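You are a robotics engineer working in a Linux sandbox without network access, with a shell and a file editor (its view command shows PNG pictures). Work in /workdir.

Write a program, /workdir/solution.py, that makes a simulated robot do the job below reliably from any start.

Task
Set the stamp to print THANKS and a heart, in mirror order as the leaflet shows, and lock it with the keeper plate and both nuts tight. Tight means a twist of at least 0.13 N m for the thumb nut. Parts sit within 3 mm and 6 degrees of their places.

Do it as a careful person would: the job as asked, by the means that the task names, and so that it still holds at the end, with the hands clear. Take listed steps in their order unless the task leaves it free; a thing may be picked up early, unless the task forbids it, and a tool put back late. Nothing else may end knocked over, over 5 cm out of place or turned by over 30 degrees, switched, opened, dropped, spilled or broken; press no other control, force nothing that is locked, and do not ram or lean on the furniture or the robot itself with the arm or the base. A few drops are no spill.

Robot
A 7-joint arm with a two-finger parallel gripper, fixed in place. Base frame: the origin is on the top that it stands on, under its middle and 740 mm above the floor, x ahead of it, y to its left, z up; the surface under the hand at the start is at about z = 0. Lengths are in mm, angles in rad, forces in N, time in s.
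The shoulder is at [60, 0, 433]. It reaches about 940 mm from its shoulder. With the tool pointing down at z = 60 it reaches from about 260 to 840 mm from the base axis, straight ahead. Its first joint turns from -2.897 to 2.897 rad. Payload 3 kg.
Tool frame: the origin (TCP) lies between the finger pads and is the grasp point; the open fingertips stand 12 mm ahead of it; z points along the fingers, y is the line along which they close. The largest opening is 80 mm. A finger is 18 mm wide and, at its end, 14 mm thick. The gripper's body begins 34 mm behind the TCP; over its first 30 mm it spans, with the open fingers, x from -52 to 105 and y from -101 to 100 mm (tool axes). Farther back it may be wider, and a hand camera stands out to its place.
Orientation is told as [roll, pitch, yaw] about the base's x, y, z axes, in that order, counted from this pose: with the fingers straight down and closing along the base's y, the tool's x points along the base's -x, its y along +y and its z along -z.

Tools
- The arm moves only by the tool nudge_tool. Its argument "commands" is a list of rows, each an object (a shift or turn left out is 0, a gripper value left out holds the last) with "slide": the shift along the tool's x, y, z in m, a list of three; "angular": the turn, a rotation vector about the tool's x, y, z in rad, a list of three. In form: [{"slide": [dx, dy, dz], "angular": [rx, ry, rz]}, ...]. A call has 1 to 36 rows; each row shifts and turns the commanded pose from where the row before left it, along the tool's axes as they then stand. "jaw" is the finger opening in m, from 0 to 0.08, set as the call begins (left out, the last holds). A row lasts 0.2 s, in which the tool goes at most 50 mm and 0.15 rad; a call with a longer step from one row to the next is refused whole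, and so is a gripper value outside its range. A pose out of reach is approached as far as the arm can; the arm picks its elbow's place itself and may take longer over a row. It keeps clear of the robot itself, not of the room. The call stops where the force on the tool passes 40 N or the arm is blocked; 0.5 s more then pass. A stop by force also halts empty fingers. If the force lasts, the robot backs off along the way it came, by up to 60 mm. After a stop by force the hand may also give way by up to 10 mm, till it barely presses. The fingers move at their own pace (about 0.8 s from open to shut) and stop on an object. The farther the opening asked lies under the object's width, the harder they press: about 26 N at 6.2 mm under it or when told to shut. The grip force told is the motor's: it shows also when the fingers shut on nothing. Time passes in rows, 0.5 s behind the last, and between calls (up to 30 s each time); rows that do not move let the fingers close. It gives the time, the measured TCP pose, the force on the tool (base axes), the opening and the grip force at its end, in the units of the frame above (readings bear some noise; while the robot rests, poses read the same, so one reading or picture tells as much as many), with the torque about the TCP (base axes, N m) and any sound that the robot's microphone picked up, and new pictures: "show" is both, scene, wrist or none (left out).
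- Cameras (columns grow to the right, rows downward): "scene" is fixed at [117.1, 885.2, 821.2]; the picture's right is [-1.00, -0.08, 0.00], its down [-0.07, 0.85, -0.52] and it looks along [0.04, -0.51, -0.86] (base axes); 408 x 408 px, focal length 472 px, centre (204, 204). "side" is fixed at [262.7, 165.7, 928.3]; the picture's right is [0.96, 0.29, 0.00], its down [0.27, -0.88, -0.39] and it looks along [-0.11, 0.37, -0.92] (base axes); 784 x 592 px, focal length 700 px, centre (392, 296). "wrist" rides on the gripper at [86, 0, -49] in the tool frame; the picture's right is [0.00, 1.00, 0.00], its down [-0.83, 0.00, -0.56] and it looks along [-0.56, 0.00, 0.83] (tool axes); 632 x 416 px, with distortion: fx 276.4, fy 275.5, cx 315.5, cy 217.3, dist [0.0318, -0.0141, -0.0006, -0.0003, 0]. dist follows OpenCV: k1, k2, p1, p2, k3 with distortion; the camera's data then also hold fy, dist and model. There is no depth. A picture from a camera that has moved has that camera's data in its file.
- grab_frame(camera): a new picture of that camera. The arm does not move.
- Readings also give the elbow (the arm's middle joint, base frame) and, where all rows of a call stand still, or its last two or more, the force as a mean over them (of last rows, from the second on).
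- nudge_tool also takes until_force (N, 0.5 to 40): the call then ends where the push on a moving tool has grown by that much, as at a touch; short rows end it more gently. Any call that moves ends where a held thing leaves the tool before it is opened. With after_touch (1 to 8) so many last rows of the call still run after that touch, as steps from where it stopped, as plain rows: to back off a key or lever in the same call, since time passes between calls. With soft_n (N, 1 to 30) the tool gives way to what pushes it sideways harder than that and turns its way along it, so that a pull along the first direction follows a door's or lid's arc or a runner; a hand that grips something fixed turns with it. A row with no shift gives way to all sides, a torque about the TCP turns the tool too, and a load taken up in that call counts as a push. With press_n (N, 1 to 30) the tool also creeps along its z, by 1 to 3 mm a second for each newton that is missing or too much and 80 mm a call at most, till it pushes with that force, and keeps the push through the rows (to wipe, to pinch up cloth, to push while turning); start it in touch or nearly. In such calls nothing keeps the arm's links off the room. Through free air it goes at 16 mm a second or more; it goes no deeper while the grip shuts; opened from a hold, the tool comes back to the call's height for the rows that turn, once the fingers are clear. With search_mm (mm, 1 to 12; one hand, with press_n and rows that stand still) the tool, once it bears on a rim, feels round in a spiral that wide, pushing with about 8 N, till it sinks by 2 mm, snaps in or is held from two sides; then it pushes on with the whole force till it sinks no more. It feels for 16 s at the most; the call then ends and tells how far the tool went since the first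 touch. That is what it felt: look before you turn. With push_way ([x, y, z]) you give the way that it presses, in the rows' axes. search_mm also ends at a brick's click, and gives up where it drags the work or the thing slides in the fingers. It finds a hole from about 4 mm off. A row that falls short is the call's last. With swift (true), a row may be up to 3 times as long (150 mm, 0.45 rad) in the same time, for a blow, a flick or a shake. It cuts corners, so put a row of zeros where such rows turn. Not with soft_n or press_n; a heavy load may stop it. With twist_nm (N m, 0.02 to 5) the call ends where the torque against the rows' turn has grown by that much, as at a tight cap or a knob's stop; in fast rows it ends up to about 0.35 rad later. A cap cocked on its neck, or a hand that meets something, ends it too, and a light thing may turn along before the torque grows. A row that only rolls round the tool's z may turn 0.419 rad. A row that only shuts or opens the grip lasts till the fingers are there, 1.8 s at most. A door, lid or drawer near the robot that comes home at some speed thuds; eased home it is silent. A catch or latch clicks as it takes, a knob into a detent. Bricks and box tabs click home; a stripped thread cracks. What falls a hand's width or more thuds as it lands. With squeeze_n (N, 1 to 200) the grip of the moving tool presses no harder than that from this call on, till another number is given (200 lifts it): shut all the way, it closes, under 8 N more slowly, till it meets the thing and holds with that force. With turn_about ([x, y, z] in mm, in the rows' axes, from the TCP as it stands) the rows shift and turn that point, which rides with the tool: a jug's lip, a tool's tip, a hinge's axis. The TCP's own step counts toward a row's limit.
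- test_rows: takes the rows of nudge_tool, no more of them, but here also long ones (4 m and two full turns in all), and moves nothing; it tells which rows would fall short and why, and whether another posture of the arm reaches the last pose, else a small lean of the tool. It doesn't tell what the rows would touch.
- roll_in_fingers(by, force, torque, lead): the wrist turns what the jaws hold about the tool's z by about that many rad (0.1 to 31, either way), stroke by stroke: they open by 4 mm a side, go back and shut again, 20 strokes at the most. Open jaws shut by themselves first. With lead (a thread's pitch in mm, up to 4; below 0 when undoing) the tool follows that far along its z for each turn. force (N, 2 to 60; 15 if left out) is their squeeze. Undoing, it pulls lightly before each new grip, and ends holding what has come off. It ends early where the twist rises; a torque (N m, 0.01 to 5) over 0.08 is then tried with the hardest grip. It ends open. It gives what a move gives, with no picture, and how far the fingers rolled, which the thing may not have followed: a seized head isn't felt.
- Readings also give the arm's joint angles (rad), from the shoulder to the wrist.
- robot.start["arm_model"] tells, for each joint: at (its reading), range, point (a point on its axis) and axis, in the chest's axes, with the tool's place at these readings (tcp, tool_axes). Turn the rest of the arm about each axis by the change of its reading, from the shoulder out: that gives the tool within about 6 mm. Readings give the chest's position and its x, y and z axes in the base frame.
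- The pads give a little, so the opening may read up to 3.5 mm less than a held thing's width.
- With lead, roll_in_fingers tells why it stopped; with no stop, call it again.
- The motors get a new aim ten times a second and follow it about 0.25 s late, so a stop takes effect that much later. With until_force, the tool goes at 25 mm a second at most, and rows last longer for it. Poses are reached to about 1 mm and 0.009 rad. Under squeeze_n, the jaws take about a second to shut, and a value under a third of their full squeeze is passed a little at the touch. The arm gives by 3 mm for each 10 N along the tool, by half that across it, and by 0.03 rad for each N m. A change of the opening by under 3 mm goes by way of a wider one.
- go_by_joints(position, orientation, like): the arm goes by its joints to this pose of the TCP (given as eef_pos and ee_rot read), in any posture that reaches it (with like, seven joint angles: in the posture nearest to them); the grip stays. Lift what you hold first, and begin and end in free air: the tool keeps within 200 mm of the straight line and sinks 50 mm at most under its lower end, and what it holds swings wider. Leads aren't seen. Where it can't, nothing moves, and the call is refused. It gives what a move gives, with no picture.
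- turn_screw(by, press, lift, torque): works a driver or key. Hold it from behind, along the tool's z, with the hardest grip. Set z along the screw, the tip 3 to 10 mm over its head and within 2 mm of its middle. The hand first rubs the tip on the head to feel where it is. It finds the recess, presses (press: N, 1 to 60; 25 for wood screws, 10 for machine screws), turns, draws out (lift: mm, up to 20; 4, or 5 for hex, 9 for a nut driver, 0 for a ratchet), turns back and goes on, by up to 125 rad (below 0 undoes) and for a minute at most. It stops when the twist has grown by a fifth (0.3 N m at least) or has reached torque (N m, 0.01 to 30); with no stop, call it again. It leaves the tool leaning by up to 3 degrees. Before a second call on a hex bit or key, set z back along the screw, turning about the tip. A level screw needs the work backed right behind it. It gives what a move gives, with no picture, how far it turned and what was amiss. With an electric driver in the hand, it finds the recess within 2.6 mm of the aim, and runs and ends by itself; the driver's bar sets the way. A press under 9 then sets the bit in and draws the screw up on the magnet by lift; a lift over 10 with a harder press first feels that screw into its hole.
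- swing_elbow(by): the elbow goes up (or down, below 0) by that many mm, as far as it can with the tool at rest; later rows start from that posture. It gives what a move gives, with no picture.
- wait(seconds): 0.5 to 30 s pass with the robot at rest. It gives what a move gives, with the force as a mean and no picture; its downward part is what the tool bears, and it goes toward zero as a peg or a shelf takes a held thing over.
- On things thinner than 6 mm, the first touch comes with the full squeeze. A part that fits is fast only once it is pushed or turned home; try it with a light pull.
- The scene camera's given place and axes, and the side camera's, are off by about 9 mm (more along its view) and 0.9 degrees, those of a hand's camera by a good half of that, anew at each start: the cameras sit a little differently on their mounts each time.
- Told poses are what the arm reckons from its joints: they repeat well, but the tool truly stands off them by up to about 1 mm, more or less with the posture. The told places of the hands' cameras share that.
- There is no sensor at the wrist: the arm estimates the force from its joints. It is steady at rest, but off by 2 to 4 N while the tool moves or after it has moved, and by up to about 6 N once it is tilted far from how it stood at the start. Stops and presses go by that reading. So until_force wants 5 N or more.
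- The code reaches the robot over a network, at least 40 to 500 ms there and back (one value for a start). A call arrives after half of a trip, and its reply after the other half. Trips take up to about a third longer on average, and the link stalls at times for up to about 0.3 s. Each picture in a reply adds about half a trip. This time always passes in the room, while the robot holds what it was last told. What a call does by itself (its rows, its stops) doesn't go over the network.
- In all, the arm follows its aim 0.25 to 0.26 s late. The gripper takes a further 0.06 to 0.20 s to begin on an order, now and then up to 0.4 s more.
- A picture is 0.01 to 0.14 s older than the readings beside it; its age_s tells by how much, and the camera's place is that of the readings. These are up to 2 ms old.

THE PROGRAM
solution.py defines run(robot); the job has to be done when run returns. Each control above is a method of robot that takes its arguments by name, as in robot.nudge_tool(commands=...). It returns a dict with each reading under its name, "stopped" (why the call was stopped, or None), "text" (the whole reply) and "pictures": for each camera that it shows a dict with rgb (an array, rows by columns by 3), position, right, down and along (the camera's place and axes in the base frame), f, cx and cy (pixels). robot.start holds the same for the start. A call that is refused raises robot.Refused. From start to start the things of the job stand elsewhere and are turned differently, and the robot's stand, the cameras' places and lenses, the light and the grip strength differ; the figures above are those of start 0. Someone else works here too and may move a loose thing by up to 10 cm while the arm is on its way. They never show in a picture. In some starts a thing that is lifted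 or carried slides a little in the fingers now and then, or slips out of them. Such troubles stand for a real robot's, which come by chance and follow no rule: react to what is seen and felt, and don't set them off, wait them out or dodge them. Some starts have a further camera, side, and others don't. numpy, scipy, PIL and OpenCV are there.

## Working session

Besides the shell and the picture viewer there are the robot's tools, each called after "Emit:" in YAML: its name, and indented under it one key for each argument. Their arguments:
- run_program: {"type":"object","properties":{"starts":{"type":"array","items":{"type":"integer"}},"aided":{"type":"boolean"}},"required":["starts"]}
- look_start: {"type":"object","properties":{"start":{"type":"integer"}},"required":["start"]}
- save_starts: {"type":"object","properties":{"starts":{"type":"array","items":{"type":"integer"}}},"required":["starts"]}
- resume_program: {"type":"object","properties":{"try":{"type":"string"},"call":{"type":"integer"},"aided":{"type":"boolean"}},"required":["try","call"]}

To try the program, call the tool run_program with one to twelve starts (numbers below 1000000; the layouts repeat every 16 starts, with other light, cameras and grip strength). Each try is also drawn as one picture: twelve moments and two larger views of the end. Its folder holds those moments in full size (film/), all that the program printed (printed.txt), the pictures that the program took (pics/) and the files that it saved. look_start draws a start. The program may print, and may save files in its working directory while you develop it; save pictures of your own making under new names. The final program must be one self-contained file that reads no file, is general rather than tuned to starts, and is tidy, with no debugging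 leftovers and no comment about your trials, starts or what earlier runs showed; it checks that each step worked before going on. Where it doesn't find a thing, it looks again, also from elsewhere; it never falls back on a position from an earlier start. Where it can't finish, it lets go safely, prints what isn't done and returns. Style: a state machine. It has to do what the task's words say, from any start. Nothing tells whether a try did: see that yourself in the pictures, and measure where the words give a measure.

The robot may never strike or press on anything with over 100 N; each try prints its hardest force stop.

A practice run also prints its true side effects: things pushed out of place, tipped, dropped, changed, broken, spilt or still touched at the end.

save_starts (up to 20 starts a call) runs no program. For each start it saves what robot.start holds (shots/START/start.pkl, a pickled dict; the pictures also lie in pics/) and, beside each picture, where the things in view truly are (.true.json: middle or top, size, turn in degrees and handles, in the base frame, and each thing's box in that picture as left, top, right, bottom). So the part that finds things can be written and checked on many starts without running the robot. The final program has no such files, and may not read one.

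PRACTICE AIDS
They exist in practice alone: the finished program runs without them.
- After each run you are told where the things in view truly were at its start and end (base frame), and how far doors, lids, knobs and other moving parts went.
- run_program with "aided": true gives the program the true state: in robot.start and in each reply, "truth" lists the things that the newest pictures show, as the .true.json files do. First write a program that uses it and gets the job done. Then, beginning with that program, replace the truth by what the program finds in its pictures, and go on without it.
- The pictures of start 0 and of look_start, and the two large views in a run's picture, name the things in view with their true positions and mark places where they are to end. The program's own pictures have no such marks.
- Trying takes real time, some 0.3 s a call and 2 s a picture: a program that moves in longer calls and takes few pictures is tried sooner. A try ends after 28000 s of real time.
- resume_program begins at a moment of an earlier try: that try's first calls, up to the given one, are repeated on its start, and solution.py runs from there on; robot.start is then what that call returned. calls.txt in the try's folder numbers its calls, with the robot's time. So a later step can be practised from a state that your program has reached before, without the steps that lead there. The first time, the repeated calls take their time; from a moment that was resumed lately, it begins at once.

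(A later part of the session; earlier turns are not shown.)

View /workdir/pics/a.png

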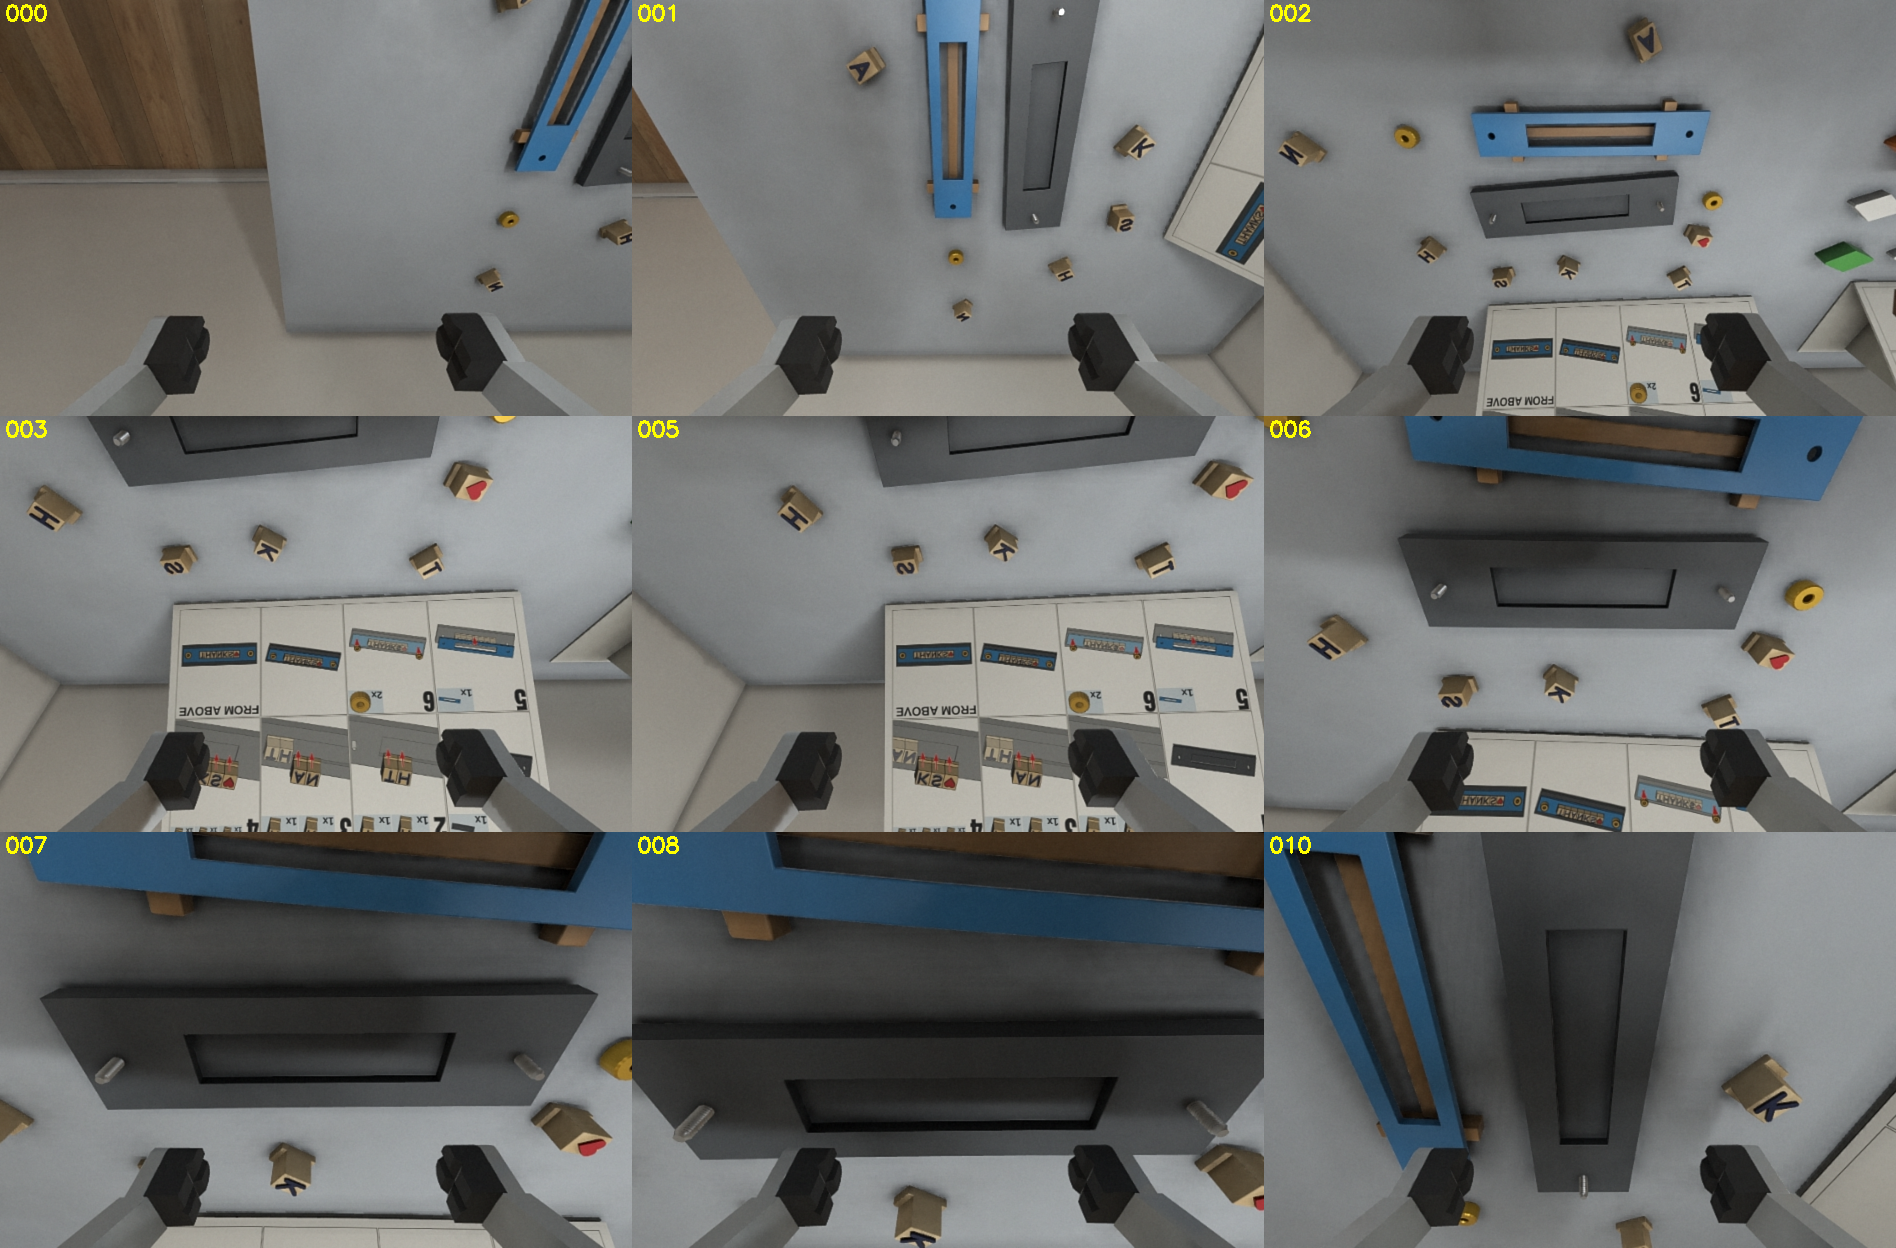

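View /workdir/pics/b.png

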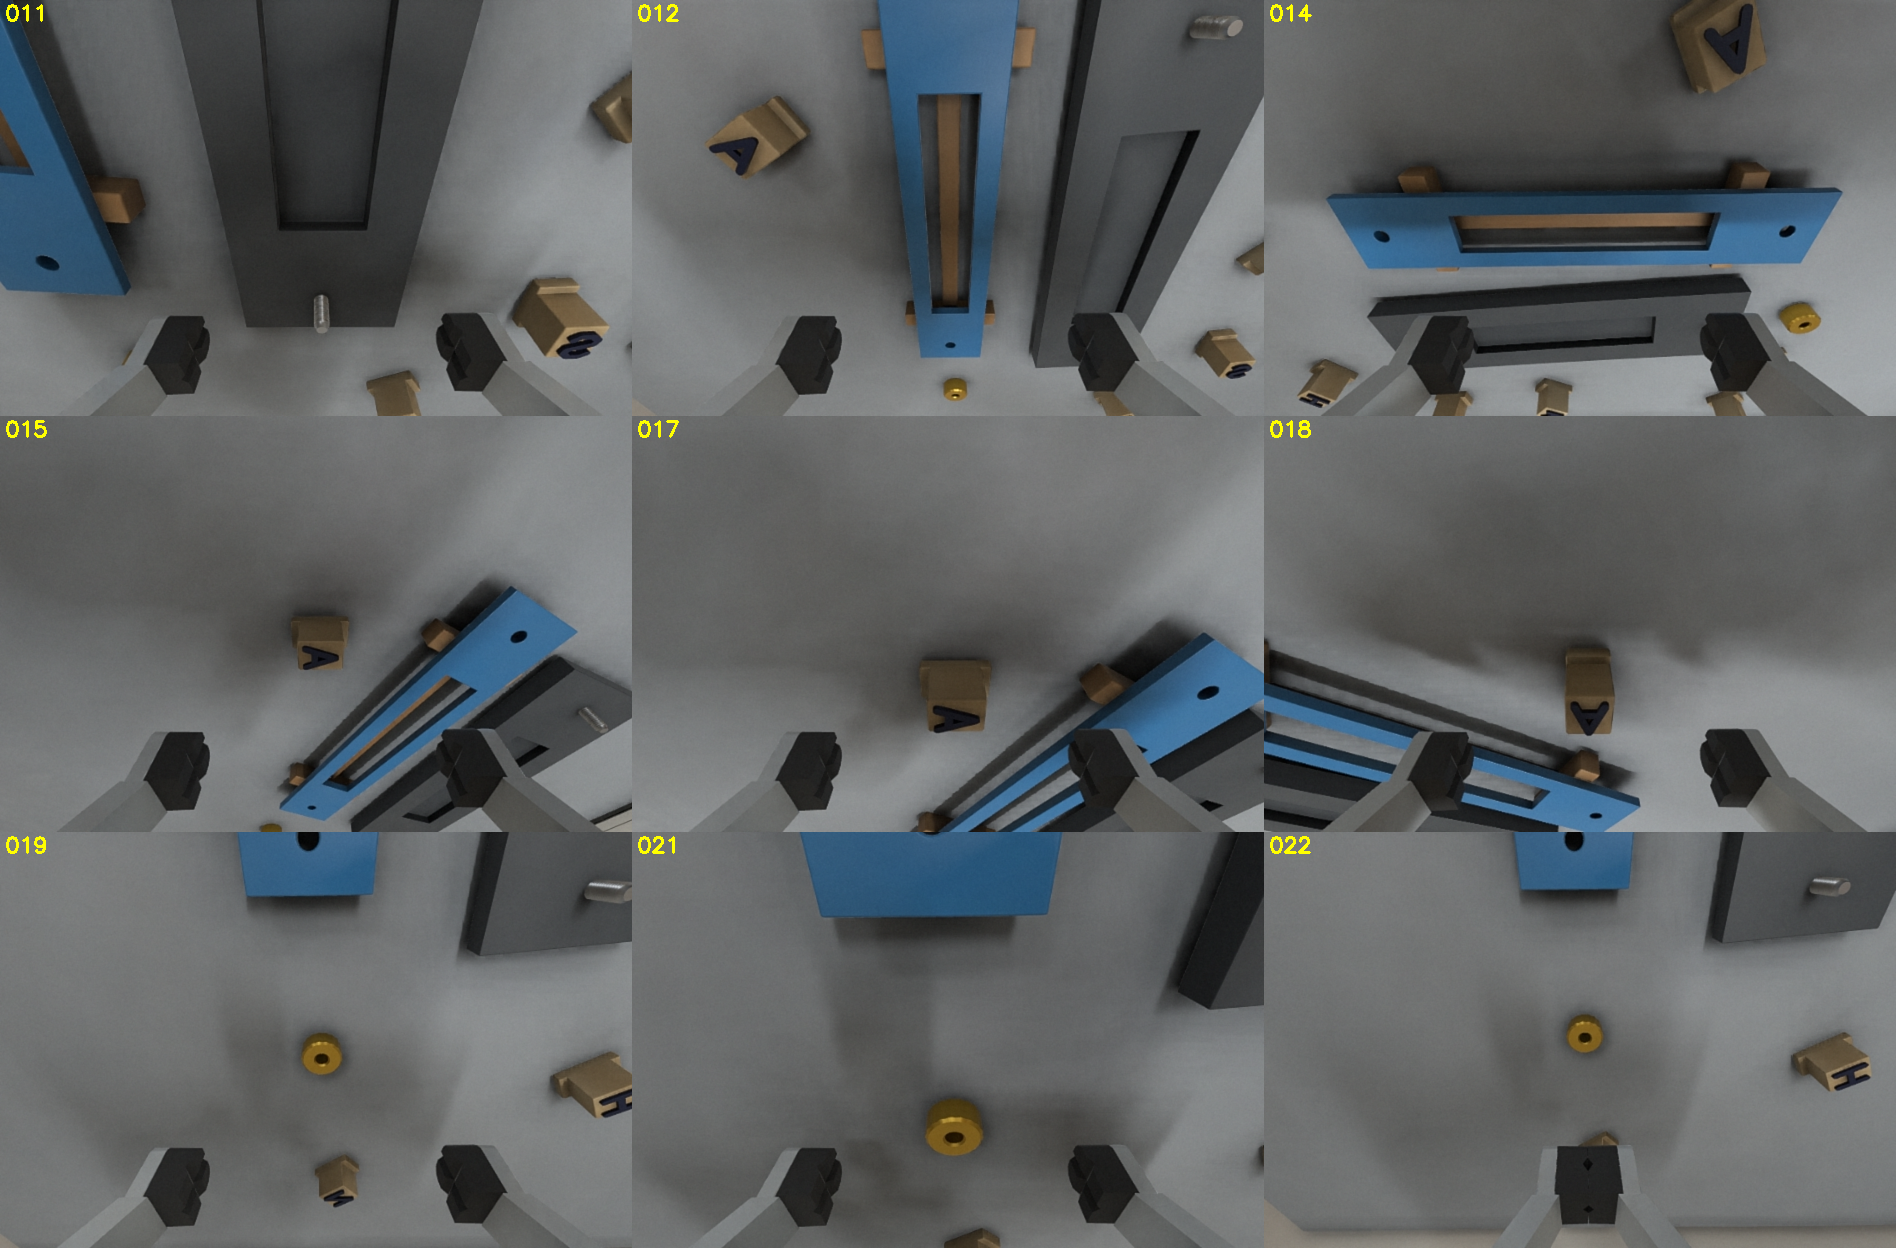

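```bash
cd /workdir; python3 -c "
import cv2,numpy as np
P='runs/003_start13/pics/%s_wrist.png'
def c(n,x,y,w=130,h=110,z=4.6):
    im=cv2.imread(P%n); im=cv2.copyMakeBorder(im,100,100,100,100,0)
    im=im[y+100-h//2:y+100+h//2,x+100-w//2:x+100+w//2]
    im=(255*(im/255.)**0.7).astype(np.uint8)
    return cv2.resize(im,None,fx=z,fy=z,interpolation=cv2.INTER_CUBIC)
L=[c('017',325,280),c('018',325,275),c('011',560,320),c('021',322,293),c('011',320,300),c('012',570,40),c('008',190,275),c('011',60,230),c('021',180,355)]
cv2.imwrite('pics/a.png',np.vstack([np.hstack(L[i*3:i*3+3]) for i in range(3)]))
"
cat > lay.py <<'E'
import json,pickle,numpy as np
LEAF={13:(436,521,2)}
for s in range(16):
    T={}
    for c in ['scene','wrist','side']:
        for t in json.load(open(f'shots/{s}/pics/000_{c}.true.json'))['things']: T[(t['name'],tuple(t['centre']))]=t
    L=[t for t in T.values() if t['name']=='leaflet']
    if L: l=(*L[0]['centre'][:2],L[0]['yaw'])
    elif s in LEAF: l=LEAF[s]
    else: print(s,'no leaflet'); continue
    a=np.radians(l[2]);R=np.array([[np.cos(a),np.sin(a)],[-np.sin(a),np.cos(a)]])
    f=lambda c:(R@(np.array(c[:2])-l[:2])+[0,96.5]).round().astype(int).tolist()
    print(s,l,'base',f([60,0]),' '.join(f"{t['name'].replace('letter ','').replace(' block','')[:5]}{f(t['centre'])}" for t in T.values() if t['name'] not in('leaflet','plate rest')))
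E
python3 lay.py
```

```text
0 (-104.0, 669.0, 42.0) base [-326, -510] stamp[2, -139] t[-211, -155] h[153, -298] a[-167, -63] n[155, -421] k[-149, -136] s[245, -70] heart[-108, -62] keepe[-51, -230] thumb[-50, -68] thumb[281, -239] tall [-351, -90] low d[-346, -169] tall [-342, -249]
1 no leaflet
2 (-24.0, 683.0, 52.0) base [-486, -390] stamp[47, -98] t[63, -191] h[246, -135] a[-157, -109] n[263, -313] k[-247, -65] s[259, -42] heart[-293, 63] keepe[30, -288] thumb[-163, -294] thumb[138, -199] tall [-344, -33] low d[-354, -113] tall [-365, -192]
3 no leaflet
4 no leaflet
5 (-120.0, 587.0, 44.0) base [-278, -451] stamp[-13, -156] t[-172, -201] h[127, -65] a[50, -70] n[181, -93] k[-12, -381] s[162, -362] heart[-23, -74] keepe[36, -276] thumb[-195, -146] thumb[183, -197] tall [-337, -80] low d[-336, -160]
6 (-122.0, 684.0, 46.0) base [-366, -510] stamp[-38, -189] t[-231, -76] h[-6, -388] a[-67, -77] n[243, -297] k[-222, -176] s[126, -118] heart[-142, -57] keepe[-14, -269] thumb[-13, -96] thumb[153, -202]
7 (-22.0, 674.0, 41.0) base [-380, -466] stamp[-42, -149] t[-210, -130] h[188, -84] a[-18, -67] n[93, -213] k[-252, -47] s[37, -361] heart[-320, -127] keepe[-157, -250] thumb[64, -43] thumb[144, -101]
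8 no leaflet
9 no leaflet
10 (469.0, 526.0, -1.0) base [-400, -437] stamp[43, -164] t[-172, -66] h[271, -254] a[-146, -220] n[247, -322] k[12, -51] s[152, -49] heart[-40, -77] keepe[3, -322] thumb[-152, -345] thumb[158, -266] tall [-326, -106] low d[-324, -186]
11 (571.0, 563.0, -1.0) base [-501, -475] stamp[-17, -163] t[-117, -64] h[198, -237] a[-63, -88] n[255, -171] k[-179, -160] s[123, -436] heart[-291, -115] keepe[-14, -280] thumb[-215, -280] thumb[154, -119] tall [-378, -94] low d[-376, -174] low d[-478, -96] tall [-375, -254]
12 no leaflet
13 (436, 521, 2) base [-394, -411] stamp[60, -182] t[-86, -54] h[256, -125] a[-8, -350] n[342, -268] k[76, -83] s[172, -70] heart[-97, -132] keepe[41, -272] thumb[-106, -181] thumb[232, -275]
14 no leaflet
15 (656.0, 115.0, -46.0) base [-331, -412] stamp[141, -375] t[-245, -192] h[-118, -331] a[-149, -99] n[-141, -147] k[-96, -101] s[84, -46] heart[-82, -32] keepe[-121, -248] thumb[19, -170] thumb[-36, -171]
```

View /workdir/pics/a.png

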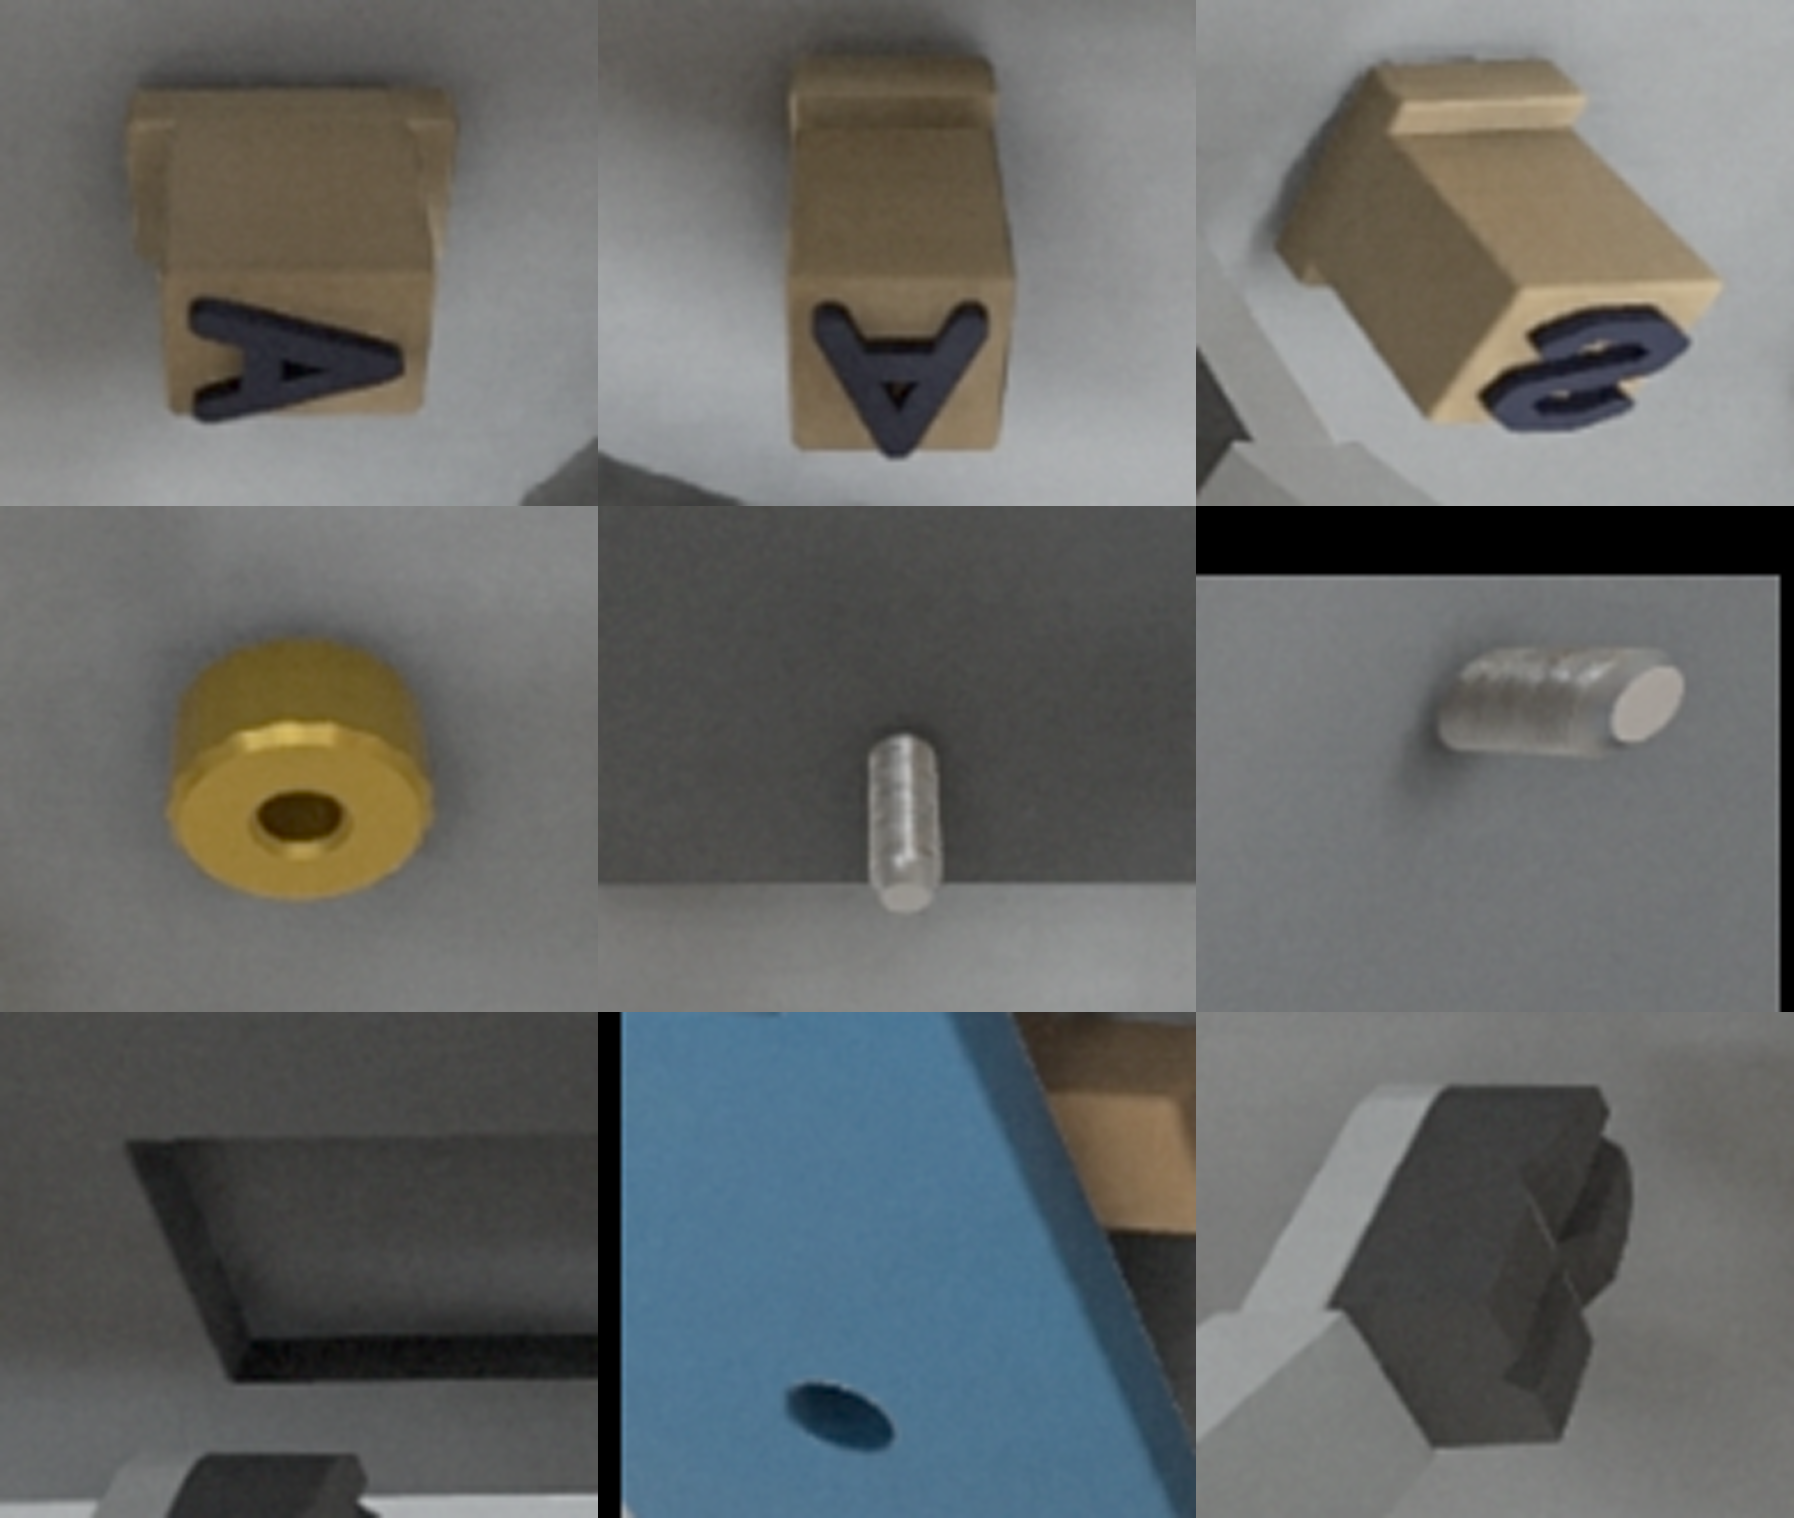

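```bash
cd /workdir; cat > solution.py <<'E'
import numpy as np, pickle, json
from scipy.spatial.transform import Rotation as Rot
R0=np.diag([-1.,1.,-1.])
def Rof(rpy): return Rot.from_euler('xyz',rpy).as_matrix()@R0
LOG=[]
class A:
    def __init__(s,robot):
        s.r=robot; s.st=robot.start; LOG.append(s.st)
    def go(s,p,R,**kw):
        p=np.array(p,float)
        s.p=np.array(s.st['eef_pos'],float); s.R=Rof(s.st['ee_rot'])
        rv=Rot.from_matrix(s.R.T@R).as_rotvec()
        n=int(max(1,np.ceil(np.linalg.norm(p-s.p)/45),np.ceil(np.linalg.norm(rv)/0.14)))
        rows=[];Rc=s.R.copy()
        for i in range(n):
            rows.append({'slide':list(Rc.T@(p-s.p)/n/1000),'angular':list(rv/n)})
            Rc=Rc@Rot.from_rotvec(rv/n).as_matrix()
        rows+=[{'slide':[0,0,0]}]
        s.st=s.r.nudge_tool(commands=rows,**kw)
        if s.st.get('pictures'): LOG.append(s.st)
        print('want',p.round(1),Rot.from_matrix(R@R0.T).as_euler('xyz').round(3),s.st['eef_pos'],s.st['ee_rot'],s.st['stopped'],s.st['joint angles'])
        return s.st
    def raw(s,d,n=1,ang=(0,0,0),**kw):
        s.st=s.r.nudge_tool(commands=[{'slide':[x/1000 for x in d],'angular':list(ang)}]+[{'slide':[0,0,0]}]*(n-1),**kw)
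        print('raw',d,ang,n,s.st['clock'],s.st['eef_pos'],s.st['ee_rot'],s.st['ft_force'])
def yawR(a,pitch=0): return Rot.from_euler('z',a).as_matrix()@Rot.from_euler('y',pitch).as_matrix()@R0
def run(robot):
    a=A(robot)
    T={t['name']:t for t in robot.start['truth']}
    f=np.array(T['stamp frame']['centre']); k=np.array(T['keeper plate']['centre'])
    y=np.radians(T['stamp frame']['yaw'])
    a.go([500,50,250],yawR(0))
    for i in range(3): a.raw([0,0,0])
    for i in range(3): a.raw([0,0,0],4)
    for i in range(8): a.raw([0.3,0,0])
    for i in range(8): a.raw([-0.3,0,0])
    for i in range(8): a.raw([0,0.3,0])
    for i in range(8): a.raw([0,-0.3,0])
    for i in range(4): a.raw([0,0,0.5])
    for i in range(4): a.raw([0,0,-0.5])
    for i in range(6): a.raw([0,0,0],ang=(0,0,0.003))
    for i in range(6): a.raw([0,0,0],ang=(0,0,-0.003))
    for i in range(3): a.raw([10,0,0]);a.raw([-10,0,0])
    for i in range(3): a.raw([0,10,0],3);a.raw([0,-10,0],3)
    print(robot.test_rows(commands=[{'slide':[-0.5,0,0.2]}]))
    for az in [0,0.5,1.0,1.5]:
        a.go([60+450*np.cos(az),450*np.sin(az),450],yawR(az,0.4),show='wrist')
    a.go([60+400*np.cos(1.5),400*np.sin(1.5),450],yawR(1.5+1.5,0.2),show='wrist')
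    a.go([60+450*np.cos(.8),450*np.sin(.8),450],yawR(.8+2.8,0.2),show='wrist')
    a.go([500,200,450],yawR(1.57,0.0),show='wrist')
    for dy in [np.pi,np.pi/2,0,-np.pi/2]:
        for z,pit in [(120,0),(120,0.5),(60,0.)]:
            a.go([f[0],f[1]-20,z],yawR(y+dy,pit),show='wrist')
    for dy in [-np.pi/2,0,np.pi/2,np.pi]:
        for z,pit in [(90,0.4),(60,0.)]:
            a.go([k[0],k[1],z],yawR(y+dy,pit),show='wrist')
    for n in ['letter a block','letter n block','letter h block','heart block','letter k block','letter s block','letter t block']:
        c=T[n]['centre']
        a.go([*a.st['eef_pos'][:2],120],yawR(np.pi/2,0))
        a.go([c[0],c[1]-15,120],yawR(np.pi/2,0.0))
        a.go([c[0],c[1]-20,55],yawR(np.pi/2,0.0),show='wrist')
        if n[7] in 'anhl':
            a.go([c[0],c[1]+35,60],yawR(np.pi/2,0.5),show='wrist')
            a.go([c[0],c[1],60],yawR(np.pi/2,0.0))
            a.go([c[0],c[1],55],yawR(0.3,0.0),show='wrist')
            a.go([c[0],c[1],55],yawR(np.pi/2,0.0))
        else: a.go([c[0],c[1]+10,100],yawR(np.pi/2,0.0),show='wrist')
    pickle.dump(LOG,open('log.pkl','wb'))
E
```

```text
(no output)
```

Emit:
run_program:
  starts: [13]
  aided: true

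```text
start 13: the program ran to its end; ended at 209 s after 139 calls; force stops 0; side effects: none; picture: runs/004_start13/film.png
truly, at the start (base frame, mm): stamp frame middle [506.0, 245.0, 14.0], turned 5.0 degrees; letter t block middle [355.0, 368.0, 13.0], turned 129.0 degrees; letter h block middle [700.0, 309.0, 13.0], turned -146.0 degrees; letter a block middle [444.0, 75.0, 13.0], turned 31.0 degrees; letter n block middle [791.0, 169.0, 13.0], turned 40.0 degrees; letter k block middle [518.0, 344.0, 13.0], turned -123.0 degrees; letter s block middle [614.0, 361.0, 13.0], turned 98.0 degrees; heart block middle [347.0, 289.0, 13.0], turned 78.0 degrees; keeper plate middle [490.0, 154.0, 15.0], turned 0.0 degrees; thumb nut middle [340.0, 240.0, 6.0], turned -133.0 degrees; thumb nut middle [681.0, 158.0, 6.0], turned -42.0 degrees; plate rest middle [490.0, 154.0, 6.0], turned 0.0 degrees
truly, at the end (base frame, mm): stamp frame middle [506.0, 245.0, 14.0], turned 5.0 degrees; letter t block middle [355.0, 368.0, 13.0], turned 129.0 degrees; letter h block middle [700.0, 309.0, 13.0], turned -146.0 degrees; letter a block middle [444.0, 75.0, 13.0], turned 31.0 degrees; letter n block middle [791.0, 169.0, 13.0], turned 40.0 degrees; letter k block middle [518.0, 344.0, 13.0], turned -123.0 degrees; letter s block middle [614.0, 361.0, 13.0], turned 98.0 degrees; heart block middle [347.0, 289.0, 13.0], turned 78.0 degrees; keeper plate middle [490.0, 154.0, 15.0], turned 0.0 degrees; thumb nut middle [340.0, 240.0, 6.0], turned -133.0 degrees; thumb nut middle [681.0, 158.0, 6.0], turned -42.0 degrees; leaflet middle [436.0, 521.0, 133.0], turned 2.0 degrees; tall diamond tile middle [140.0, 329.0, 11.0], turned 5.0 degrees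; low diamond tile middle [140.0, 249.0, 7.0], turned -7.0 degrees; plate rest middle [490.0, 154.0, 6.0], turned 0.0 degrees; tall diamond tile middle [140.0, 169.0, 11.0], turned 2.0 degrees
.0, 274.9, 120.6] [0.002, 0.0, 1.569] None [0.766, 0.353, 0.0, 2.681, 0.016, 0.108, -0.819]
want [347. 269.  55.] [0.    0.    1.571] [347.3, 268.8, 55.4] [0.004, 0.0, 1.569] None [0.747, 0.586, 0.003, 2.608, 0.003, -0.049, -0.822]
want [347. 324.  60.] [0.    0.5   1.571] [346.6, 324.7, 59.9] [-0.007, 0.501, 1.567] None [1.358, 0.71, -0.377, 2.238, -0.03, 0.66, -0.529]
want [347. 289.  60.] [0.    0.    1.571] [347.4, 287.8, 59.4] [0.007, -0.002, 1.573] None [0.799, 0.581, 0.012, 2.573, 0.126, -0.009, -0.89]
want [347. 289.  55.] [0.  0.  0.3] [346.8, 289.6, 55.4] [0.002, -0.004, 0.3] None [0.96, 0.609, -0.023, 2.517, 0.74, 0.016, -0.099]
want [347. 289.  55.] [0.    0.    1.571] [347.3, 288.8, 55.8] [0.002, 0.005, 1.573] None [0.815, 0.593, -0.002, 2.566, 0.119, -0.014, -0.878]
want [347.3 288.8 120. ] [0.    0.    1.571] [346.5, 288.9, 120.4] [-0.003, -0.001, 1.571] None [0.85, 0.368, -0.037, 2.655, 0.101, 0.115, -0.857]
want [518. 329. 120.] [0.    0.    1.571] [519.2, 328.0, 119.2] [-0.002, -0.001, 1.571] None [0.693, 0.607, -0.063, 2.128, 0.091, 0.407, -1.014]
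want [518. 324.  55.] [0.    0.    1.571] [517.4, 324.2, 55.8] [-0.002, 0.0, 1.569] None [0.688, 0.766, -0.056, 2.072, 0.127, 0.307, -1.044]
want [518. 354. 100.] [0.    0.    1.571] [517.7, 354.3, 99.8] [-0.002, 0.0, 1.569] None [0.738, 0.682, -0.07, 2.054, 0.11, 0.407, -0.988]
want [517.7 354.3 120. ] [0.    0.    1.571] [517.9, 354.1, 119.9] [0.007, -0.003, 1.569] None [0.731, 0.634, -0.066, 2.068, 0.108, 0.447, -0.99]
want [614. 346. 120.] [0.    0.    1.571] [614.1, 346.0, 119.9] [0.0, 0.002, 1.569] None [0.646, 0.787, -0.091, 1.759, 0.112, 0.6, -1.08]
want [614. 341.  55.] [0.    0.    1.571] [613.9, 341.2, 55.6] [0.0, 0.002, 1.578] None [0.621, 0.929, -0.068, 1.702, 0.108, 0.515, -1.093]
want [614. 371. 100.] [0.    0.    1.571] [614.2, 371.4, 99.8] [0.0, 0.002, 1.569] None [0.66, 0.864, -0.073, 1.676, 0.096, 0.607, -1.037]
want [614.2 371.4 120. ] [0.    0.    1.571] [614.2, 371.4, 119.8] [0.0, 0.002, 1.569] None [0.66, 0.82, -0.075, 1.695, 0.091, 0.632, -1.033]
want [355. 353. 120.] [0.    0.    1.571] [355.2, 352.2, 119.6] [-0.004, -0.002, 1.569] None [0.948, 0.44, -0.054, 2.489, 0.103, 0.211, -0.773]
want [355. 348.  55.] [0.    0.    1.571] [354.7, 348.4, 54.4] [-0.002, -0.002, 1.571] None [0.906, 0.641, -0.016, 2.421, 0.108, 0.079, -0.784]
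want [355. 378. 100.] [0.    0.    1.571] [355.4, 378.4, 100.8] [0.007, -0.005, 1.571] None [0.984, 0.525, -0.051, 2.402, 0.157, 0.218, -0.785]
```

```bash
cd /workdir; head -82 runs/004_start13/printed.txt | cut -c1-220; cat > mos.py <<'E'
import cv2,numpy as np,sys
def mosaic(ims,out,cols=3,z=1,labels=None):
    ims=[cv2.resize(i,None,fx=z,fy=z,interpolation=cv2.INTER_CUBIC if z>1 else cv2.INTER_AREA) if z!=1 else i.copy() for i in ims]
    H=max(i.shape[0] for i in ims);W=max(i.shape[1] for i in ims)
    ims=[cv2.copyMakeBorder(i,0,H-i.shape[0],0,W-i.shape[1],0) for i in ims]
    for k,i in enumerate(ims): cv2.putText(i,str(labels[k] if labels is not None else k),(5,20),0,0.6,(0,255,255),2)
    while len(ims)%cols: ims.append(ims[0]*0)
    cv2.imwrite(out,np.vstack([np.hstack(ims[i*cols:i*cols+cols]) for i in range(len(ims)//cols)]))
if __name__=='__main__':
    fs=sys.argv[4:]
    mosaic([cv2.imread(f) for f in fs],sys.argv[1],int(sys.argv[2]),float(sys.argv[3]),[f.split('/')[-1][:-4] for f in fs])
E
python3 mos.py pics/a.png 3 0.8 $(ls runs/004_start13/pics/*wrist.png | sed -n 2,10p)
```

```text
want [500.  50. 250.] [0. 0. 0.] [500.3, 50.5, 250.1] [0.0, 0.0, -0.002] None [-0.37, 0.026, 0.48, 2.588, -0.026, 0.529, 0.134]
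raw [0, 0, 0] (0, 0, 0) 1 2.5 [500.3, 50.4, 250.1] [0.0, 0.0, 0.0] [-0.1, -2.3, 0.4]
raw [0, 0, 0] (0, 0, 0) 1 3.4 [500.3, 50.4, 250.1] [0.0, 0.0, 0.0] [-0.2, -2.2, 0.3]
raw [0, 0, 0] (0, 0, 0) 1 4.3 [500.3, 50.4, 250.1] [0.0, 0.0, 0.0] [0.3, -2.3, 0.1]
raw [0, 0, 0] (0, 0, 0) 4 5.8 [500.3, 50.4, 250.1] [0.0, 0.0, 0.0] [0.2, -2.4, -0.1]
raw [0, 0, 0] (0, 0, 0) 4 7.4 [500.3, 50.4, 250.1] [0.0, 0.0, 0.0] [0.4, -2.8, -0.3]
raw [0, 0, 0] (0, 0, 0) 4 8.8 [500.3, 50.4, 250.1] [0.0, 0.0, 0.0] [-0.1, -2.6, -0.4]
raw [0.3, 0, 0] (0, 0, 0) 1 9.7 [500.3, 50.4, 250.1] [0.0, 0.0, 0.0] [0.0, -2.6, -0.7]
raw [0.3, 0, 0] (0, 0, 0) 1 10.6 [500.3, 50.4, 250.1] [0.0, 0.0, 0.0] [0.1, -2.6, -0.6]
raw [0.3, 0, 0] (0, 0, 0) 1 11.5 [499.3, 50.5, 250.0] [0.0, 0.0, 0.0] [-0.2, -1.7, 0.5]
raw [0.3, 0, 0] (0, 0, 0) 1 12.4 [499.5, 50.4, 249.9] [0.0, 0.0, 0.0] [0.5, -1.3, 0.4]
raw [0.3, 0, 0] (0, 0, 0) 1 13.3 [499.5, 50.4, 249.9] [0.0, 0.0, 0.0] [0.6, -1.2, 0.3]
raw [0.3, 0, 0] (0, 0, 0) 1 14.2 [498.5, 50.6, 250.0] [0.0, 0.0, 0.0] [0.4, -1.5, 0.1]
raw [0.3, 0, 0] (0, 0, 0) 1 15.0 [498.5, 50.6, 250.0] [0.0, 0.0, 0.0] [0.3, -1.5, -0.1]
raw [0.3, 0, 0] (0, 0, 0) 1 15.9 [498.5, 50.6, 250.0] [0.0, 0.0, 0.0] [0.7, -1.6, -0.3]
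raw [-0.3, 0, 0] (0, 0, 0) 1 16.8 [498.5, 50.6, 250.0] [0.0, 0.0, 0.0] [0.6, -1.7, -0.3]
raw [-0.3, 0, 0] (0, 0, 0) 1 17.7 [498.5, 50.6, 250.0] [0.0, 0.0, 0.0] [0.6, -1.8, -0.1]
raw [-0.3, 0, 0] (0, 0, 0) 1 18.6 [498.5, 50.6, 250.0] [0.0, 0.0, 0.0] [0.7, -1.6, -0.3]
raw [-0.3, 0, 0] (0, 0, 0) 1 19.6 [499.4, 50.2, 249.7] [0.0, 0.0, 0.0] [0.6, -2.1, 0.6]
raw [-0.3, 0, 0] (0, 0, 0) 1 20.5 [499.4, 50.2, 249.7] [0.0, 0.0, 0.0] [0.5, -1.7, 0.4]
raw [-0.3, 0, 0] (0, 0, 0) 1 21.4 [499.4, 50.2, 249.7] [0.0, 0.0, 0.0] [0.6, -1.6, 0.3]
raw [-0.3, 0, 0] (0, 0, 0) 1 22.2 [500.2, 49.9, 249.8] [0.0, 0.0, 0.0] [0.4, -1.4, -0.6]
raw [-0.3, 0, 0] (0, 0, 0) 1 23.1 [500.1, 50.0, 249.9] [0.0, 0.0, 0.0] [0.2, -0.8, -0.7]
raw [0, 0.3, 0] (0, 0, 0) 1 24.0 [500.1, 50.0, 249.9] [0.0, 0.0, 0.0] [0.0, -0.6, -0.8]
raw [0, 0.3, 0] (0, 0, 0) 1 24.9 [500.5, 51.2, 250.0] [0.0, 0.0, 0.0] [-0.1, -1.2, -0.9]
raw [0, 0.3, 0] (0, 0, 0) 1 25.8 [500.4, 51.2, 250.0] [0.0, 0.0, 0.0] [-0.1, -1.2, -0.8]
raw [0, 0.3, 0] (0, 0, 0) 1 26.7 [500.4, 51.2, 250.0] [0.0, 0.0, 0.0] [0.2, -1.6, -0.9]
raw [0, 0.3, 0] (0, 0, 0) 1 27.6 [500.6, 52.1, 250.0] [0.0, 0.0, 0.0] [0.3, -1.9, -1.2]
raw [0, 0.3, 0] (0, 0, 0) 1 28.5 [500.6, 52.0, 250.0] [0.0, 0.0, 0.0] [0.2, -1.8, -1.1]
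raw [0, 0.3, 0] (0, 0, 0) 1 29.4 [500.6, 52.1, 250.0] [0.0, 0.0, 0.0] [0.2, -2.0, -1.0]
raw [0, 0.3, 0] (0, 0, 0) 1 30.3 [500.6, 52.1, 250.0] [0.0, 0.0, 0.0] [-0.3, -2.0, -1.1]
raw [0, -0.3, 0] (0, 0, 0) 1 31.2 [500.6, 52.0, 250.0] [0.0, 0.0, 0.0] [-0.3, -2.4, -1.1]
raw [0, -0.3, 0] (0, 0, 0) 1 32.2 [500.6, 52.1, 250.0] [0.0, 0.0, 0.0] [-0.3, -2.4, -1.0]
raw [0, -0.3, 0] (0, 0, 0) 1 33.1 [500.6, 52.0, 250.0] [0.0, 0.0, 0.0] [-0.2, -2.2, -0.9]
raw [0, -0.3, 0] (0, 0, 0) 1 34.0 [500.0, 51.0, 249.7] [0.0, 0.0, 0.0] [0.0, -1.8, -0.1]
raw [0, -0.3, 0] (0, 0, 0) 1 34.9 [500.1, 51.0, 249.8] [0.0, 0.0, 0.0] [0.6, -1.4, 0.1]
raw [0, -0.3, 0] (0, 0, 0) 1 35.7 [500.1, 51.0, 249.8] [0.0, 0.0, 0.0] [0.7, -1.3, 0.0]
raw [0, -0.3, 0] (0, 0, 0) 1 36.6 [500.1, 51.0, 249.8] [0.0, 0.0, 0.0] [0.2, -1.2, -0.1]
raw [0, -0.3, 0] (0, 0, 0) 1 37.5 [500.2, 50.1, 249.9] [0.0, 0.0, 0.0] [0.8, -0.8, -0.5]
raw [0, 0, 0.5] (0, 0, 0) 1 38.4 [500.2, 50.1, 249.9] [0.0, 0.0, 0.0] [0.6, -1.0, -0.2]
raw [0, 0, 0.5] (0, 0, 0) 1 39.3 [500.2, 50.2, 248.5] [0.0, 0.0, 0.0] [1.7, -0.2, 0.1]
raw [0, 0, 0.5] (0, 0, 0) 1 40.1 [500.2, 50.2, 248.6] [0.0, 0.0, 0.0] [1.4, -0.1, -0.2]
raw [0, 0, 0.5] (0, 0, 0) 1 41.0 [500.1, 50.2, 247.8] [0.0, 0.0, 0.0] [1.3, -0.9, 0.6]
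raw [0, 0, -0.5] (0, 0, 0) 1 41.9 [500.3, 50.2, 248.9] [0.0, 0.0, 0.0] [1.1, -1.3, 0.8]
raw [0, 0, -0.5] (0, 0, 0) 1 42.8 [500.3, 50.2, 248.8] [0.0, 0.0, 0.0] [1.0, -1.2, 0.8]
raw [0, 0, -0.5] (0, 0, 0) 1 43.7 [500.3, 50.1, 249.6] [0.0, 0.0, 0.0] [1.4, -1.1, 0.4]
raw [0, 0, -0.5] (0, 0, 0) 1 44.5 [500.3, 50.1, 249.5] [0.0, 0.0, 0.0] [1.3, -1.1, -0.2]
raw [0, 0, 0] (0, 0, 0.003) 1 45.4 [500.3, 50.1, 249.5] [0.0, 0.0, 0.0] [1.4, -1.7, 0.0]
raw [0, 0, 0] (0, 0, 0.003) 1 46.3 [500.3, 50.1, 249.5] [0.0, 0.0, -0.009] [1.7, -0.5, -0.2]
raw [0, 0, 0] (0, 0, 0.003) 1 47.2 [500.3, 50.1, 249.5] [0.0, 0.0, -0.009] [1.7, -0.5, -0.2]
raw [0, 0, 0] (0, 0, 0.003) 1 48.1 [500.3, 50.1, 249.5] [0.0, 0.0, -0.009] [1.8, -0.6, 0.0]
raw [0, 0, 0] (0, 0, 0.003) 1 49.0 [500.3, 50.1, 249.5] [0.0, 0.0, -0.017] [1.3, -0.3, -0.2]
raw [0, 0, 0] (0, 0, 0.003) 1 49.9 [500.3, 50.1, 249.4] [0.0, 0.0, -0.017] [1.3, -0.3, -0.2]
raw [0, 0, 0] (0, 0, -0.003) 1 50.8 [500.3, 50.1, 249.4] [0.0, 0.0, -0.017] [1.4, -0.3, -0.5]
raw [0, 0, 0] (0, 0, -0.003) 1 51.7 [500.2, 50.4, 250.5] [0.0, 0.0, -0.009] [1.1, -1.5, 0.1]
raw [0, 0, 0] (0, 0, -0.003) 1 52.6 [500.2, 50.4, 250.4] [0.0, 0.0, -0.009] [0.5, -1.3, 0.5]
raw [0, 0, 0] (0, 0, -0.003) 1 53.5 [500.2, 50.4, 250.4] [0.0, 0.0, -0.009] [0.5, -1.2, 0.4]
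raw [0, 0, 0] (0, 0, -0.003) 1 54.4 [500.2, 50.4, 250.4] [0.0, 0.0, 0.0] [0.7, -1.4, 0.0]
raw [0, 0, 0] (0, 0, -0.003) 1 55.3 [500.2, 50.4, 250.4] [0.0, 0.0, 0.0] [0.8, -1.4, 0.2]
raw [10, 0, 0] (0, 0, 0) 1 56.2 [491.1, 50.2, 250.3] [0.0, 0.0, 0.0] [0.9, -1.4, 0.1]
raw [-10, 0, 0] (0, 0, 0) 1 57.1 [500.0, 50.1, 250.2] [0.0, 0.0, 0.0] [-0.8, -0.9, 0.7]
raw [10, 0, 0] (0, 0, 0) 1 58.0 [490.6, 50.3, 249.9] [0.0, 0.0, 0.0] [-0.1, -0.2, 0.3]
raw [-10, 0, 0] (0, 0, 0) 1 58.9 [500.1, 50.4, 249.7] [0.0, 0.002, 0.0] [-0.1, -0.7, -1.6]
raw [10, 0, 0] (0, 0, 0) 1 59.8 [490.5, 50.3, 249.6] [0.0, 0.0, 0.0] [-0.5, -1.3, 0.1]
raw [-10, 0, 0] (0, 0, 0) 1 60.7 [500.0, 50.3, 249.9] [0.0, 0.002, 0.0] [1.2, -1.9, 0.9]
raw [0, 10, 0] (0, 0, 0) 3 61.9 [500.6, 59.8, 250.0] [0.0, 0.0, 0.0] [0.8, -0.6, -0.3]
raw [0, -10, 0] (0, 0, 0) 3 63.2 [500.1, 50.3, 249.9] [0.0, 0.0, 0.0] [-1.1, -0.1, 0.3]
raw [0, 10, 0] (0, 0, 0) 3 64.5 [500.3, 60.1, 249.7] [0.0, 0.0, 0.0] [-1.7, -0.3, -0.2]
raw [0, -10, 0] (0, 0, 0) 3 65.8 [500.5, 50.4, 249.4] [0.0, 0.0, 0.0] [0.1, -0.4, 0.5]
raw [0, 10, 0] (0, 0, 0) 3 67.1 [500.5, 60.3, 250.0] [0.0, 0.0, 0.0] [-0.2, -0.5, -0.3]
raw [0, -10, 0] (0, 0, 0) 3 68.5 [500.4, 50.3, 250.0] [0.0, 0.0, 0.0] [-1.0, -0.9, -1.2]
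{'stopped': None, 'text': 'would fall short: row 1 (row 1: the arm is stretched; short by 156.0 mm and 0.0 rad; no clear posture reaches the last pose from here)', 'would fall short': 'row 1 (row 1: the arm is stretched;
want [510.   0. 450.] [0.  0.4 0. ] [510.2, 0.2, 450.0] [0.003, 0.4, 0.004] None [-0.387, -0.061, 0.379, 2.039, 0.019, 1.559, -0.021]
want [454.9 215.7 450. ] [0.  0.4 0.5] [455.1, 215.5, 449.2] [-0.005, 0.398, 0.494] None [-0.12, -0.07, 0.606, 2.042, 0.028, 1.555, -0.024]
want [303.1 378.7 450. ] [0.  0.4 1. ] [302.6, 378.2, 450.5] [0.005, 0.405, 1.002] None [0.052, -0.091, 0.92, 2.035, 0.059, 1.567, -0.059]
want [ 91.8 448.9 450. ] [0.  0.4 1.5] [92.4, 448.9, 450.4] [-0.004, 0.394, 1.501] None [0.267, -0.166, 1.178, 2.04, 0.113, 1.562, -0.115]
want [ 88.3 399.  450. ] [0.  0.2 3. ] [87.9, 398.6, 449.6] [0.003, 0.197, 3.002] None [0.826, -0.592, 0.677, 2.482, 0.175, 1.147, -1.662]
want [373.5 322.8 450. ] [ 0.     0.2   -2.683] [373.7, 322.3, 450.0] [-0.002, 0.199, -2.686] None [0.723, -0.41, 0.093, 2.498, -0.04, 0.864, -2.765]
want [500. 200. 450.] [0.   0.   1.57] [499.7, 199.7, 451.6] [-0.004, 0.002, 1.569] None [0.298, -0.211, 0.122, 2.251, 0.024, 1.098, -1.162]
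want [506. 225. 120.] [ 0.     0.    -3.054] [506.1, 224.9, 119.9] [0.0, -0.004, -3.051] None [0.276, 0.504, 0.154, 2.349, -0.244, 0.304, -2.588]
want [506. 225. 120.] [ 0.     0.5   -3.054] [506.2, 225.2, 119.7] [-0.002, 0.501, -3.056] None [1.159, 0.717, -0.651, 2.532, -0.286, -0.438, -2.217]
want [506. 225.  60.] [ 0.     0.    -3.054] [506.0, 224.2, 60.8] [0.005, 0.002, -3.058] None [0.232, 0.682, 0.157, 2.269, -0.492, 0.222, -2.389]
```

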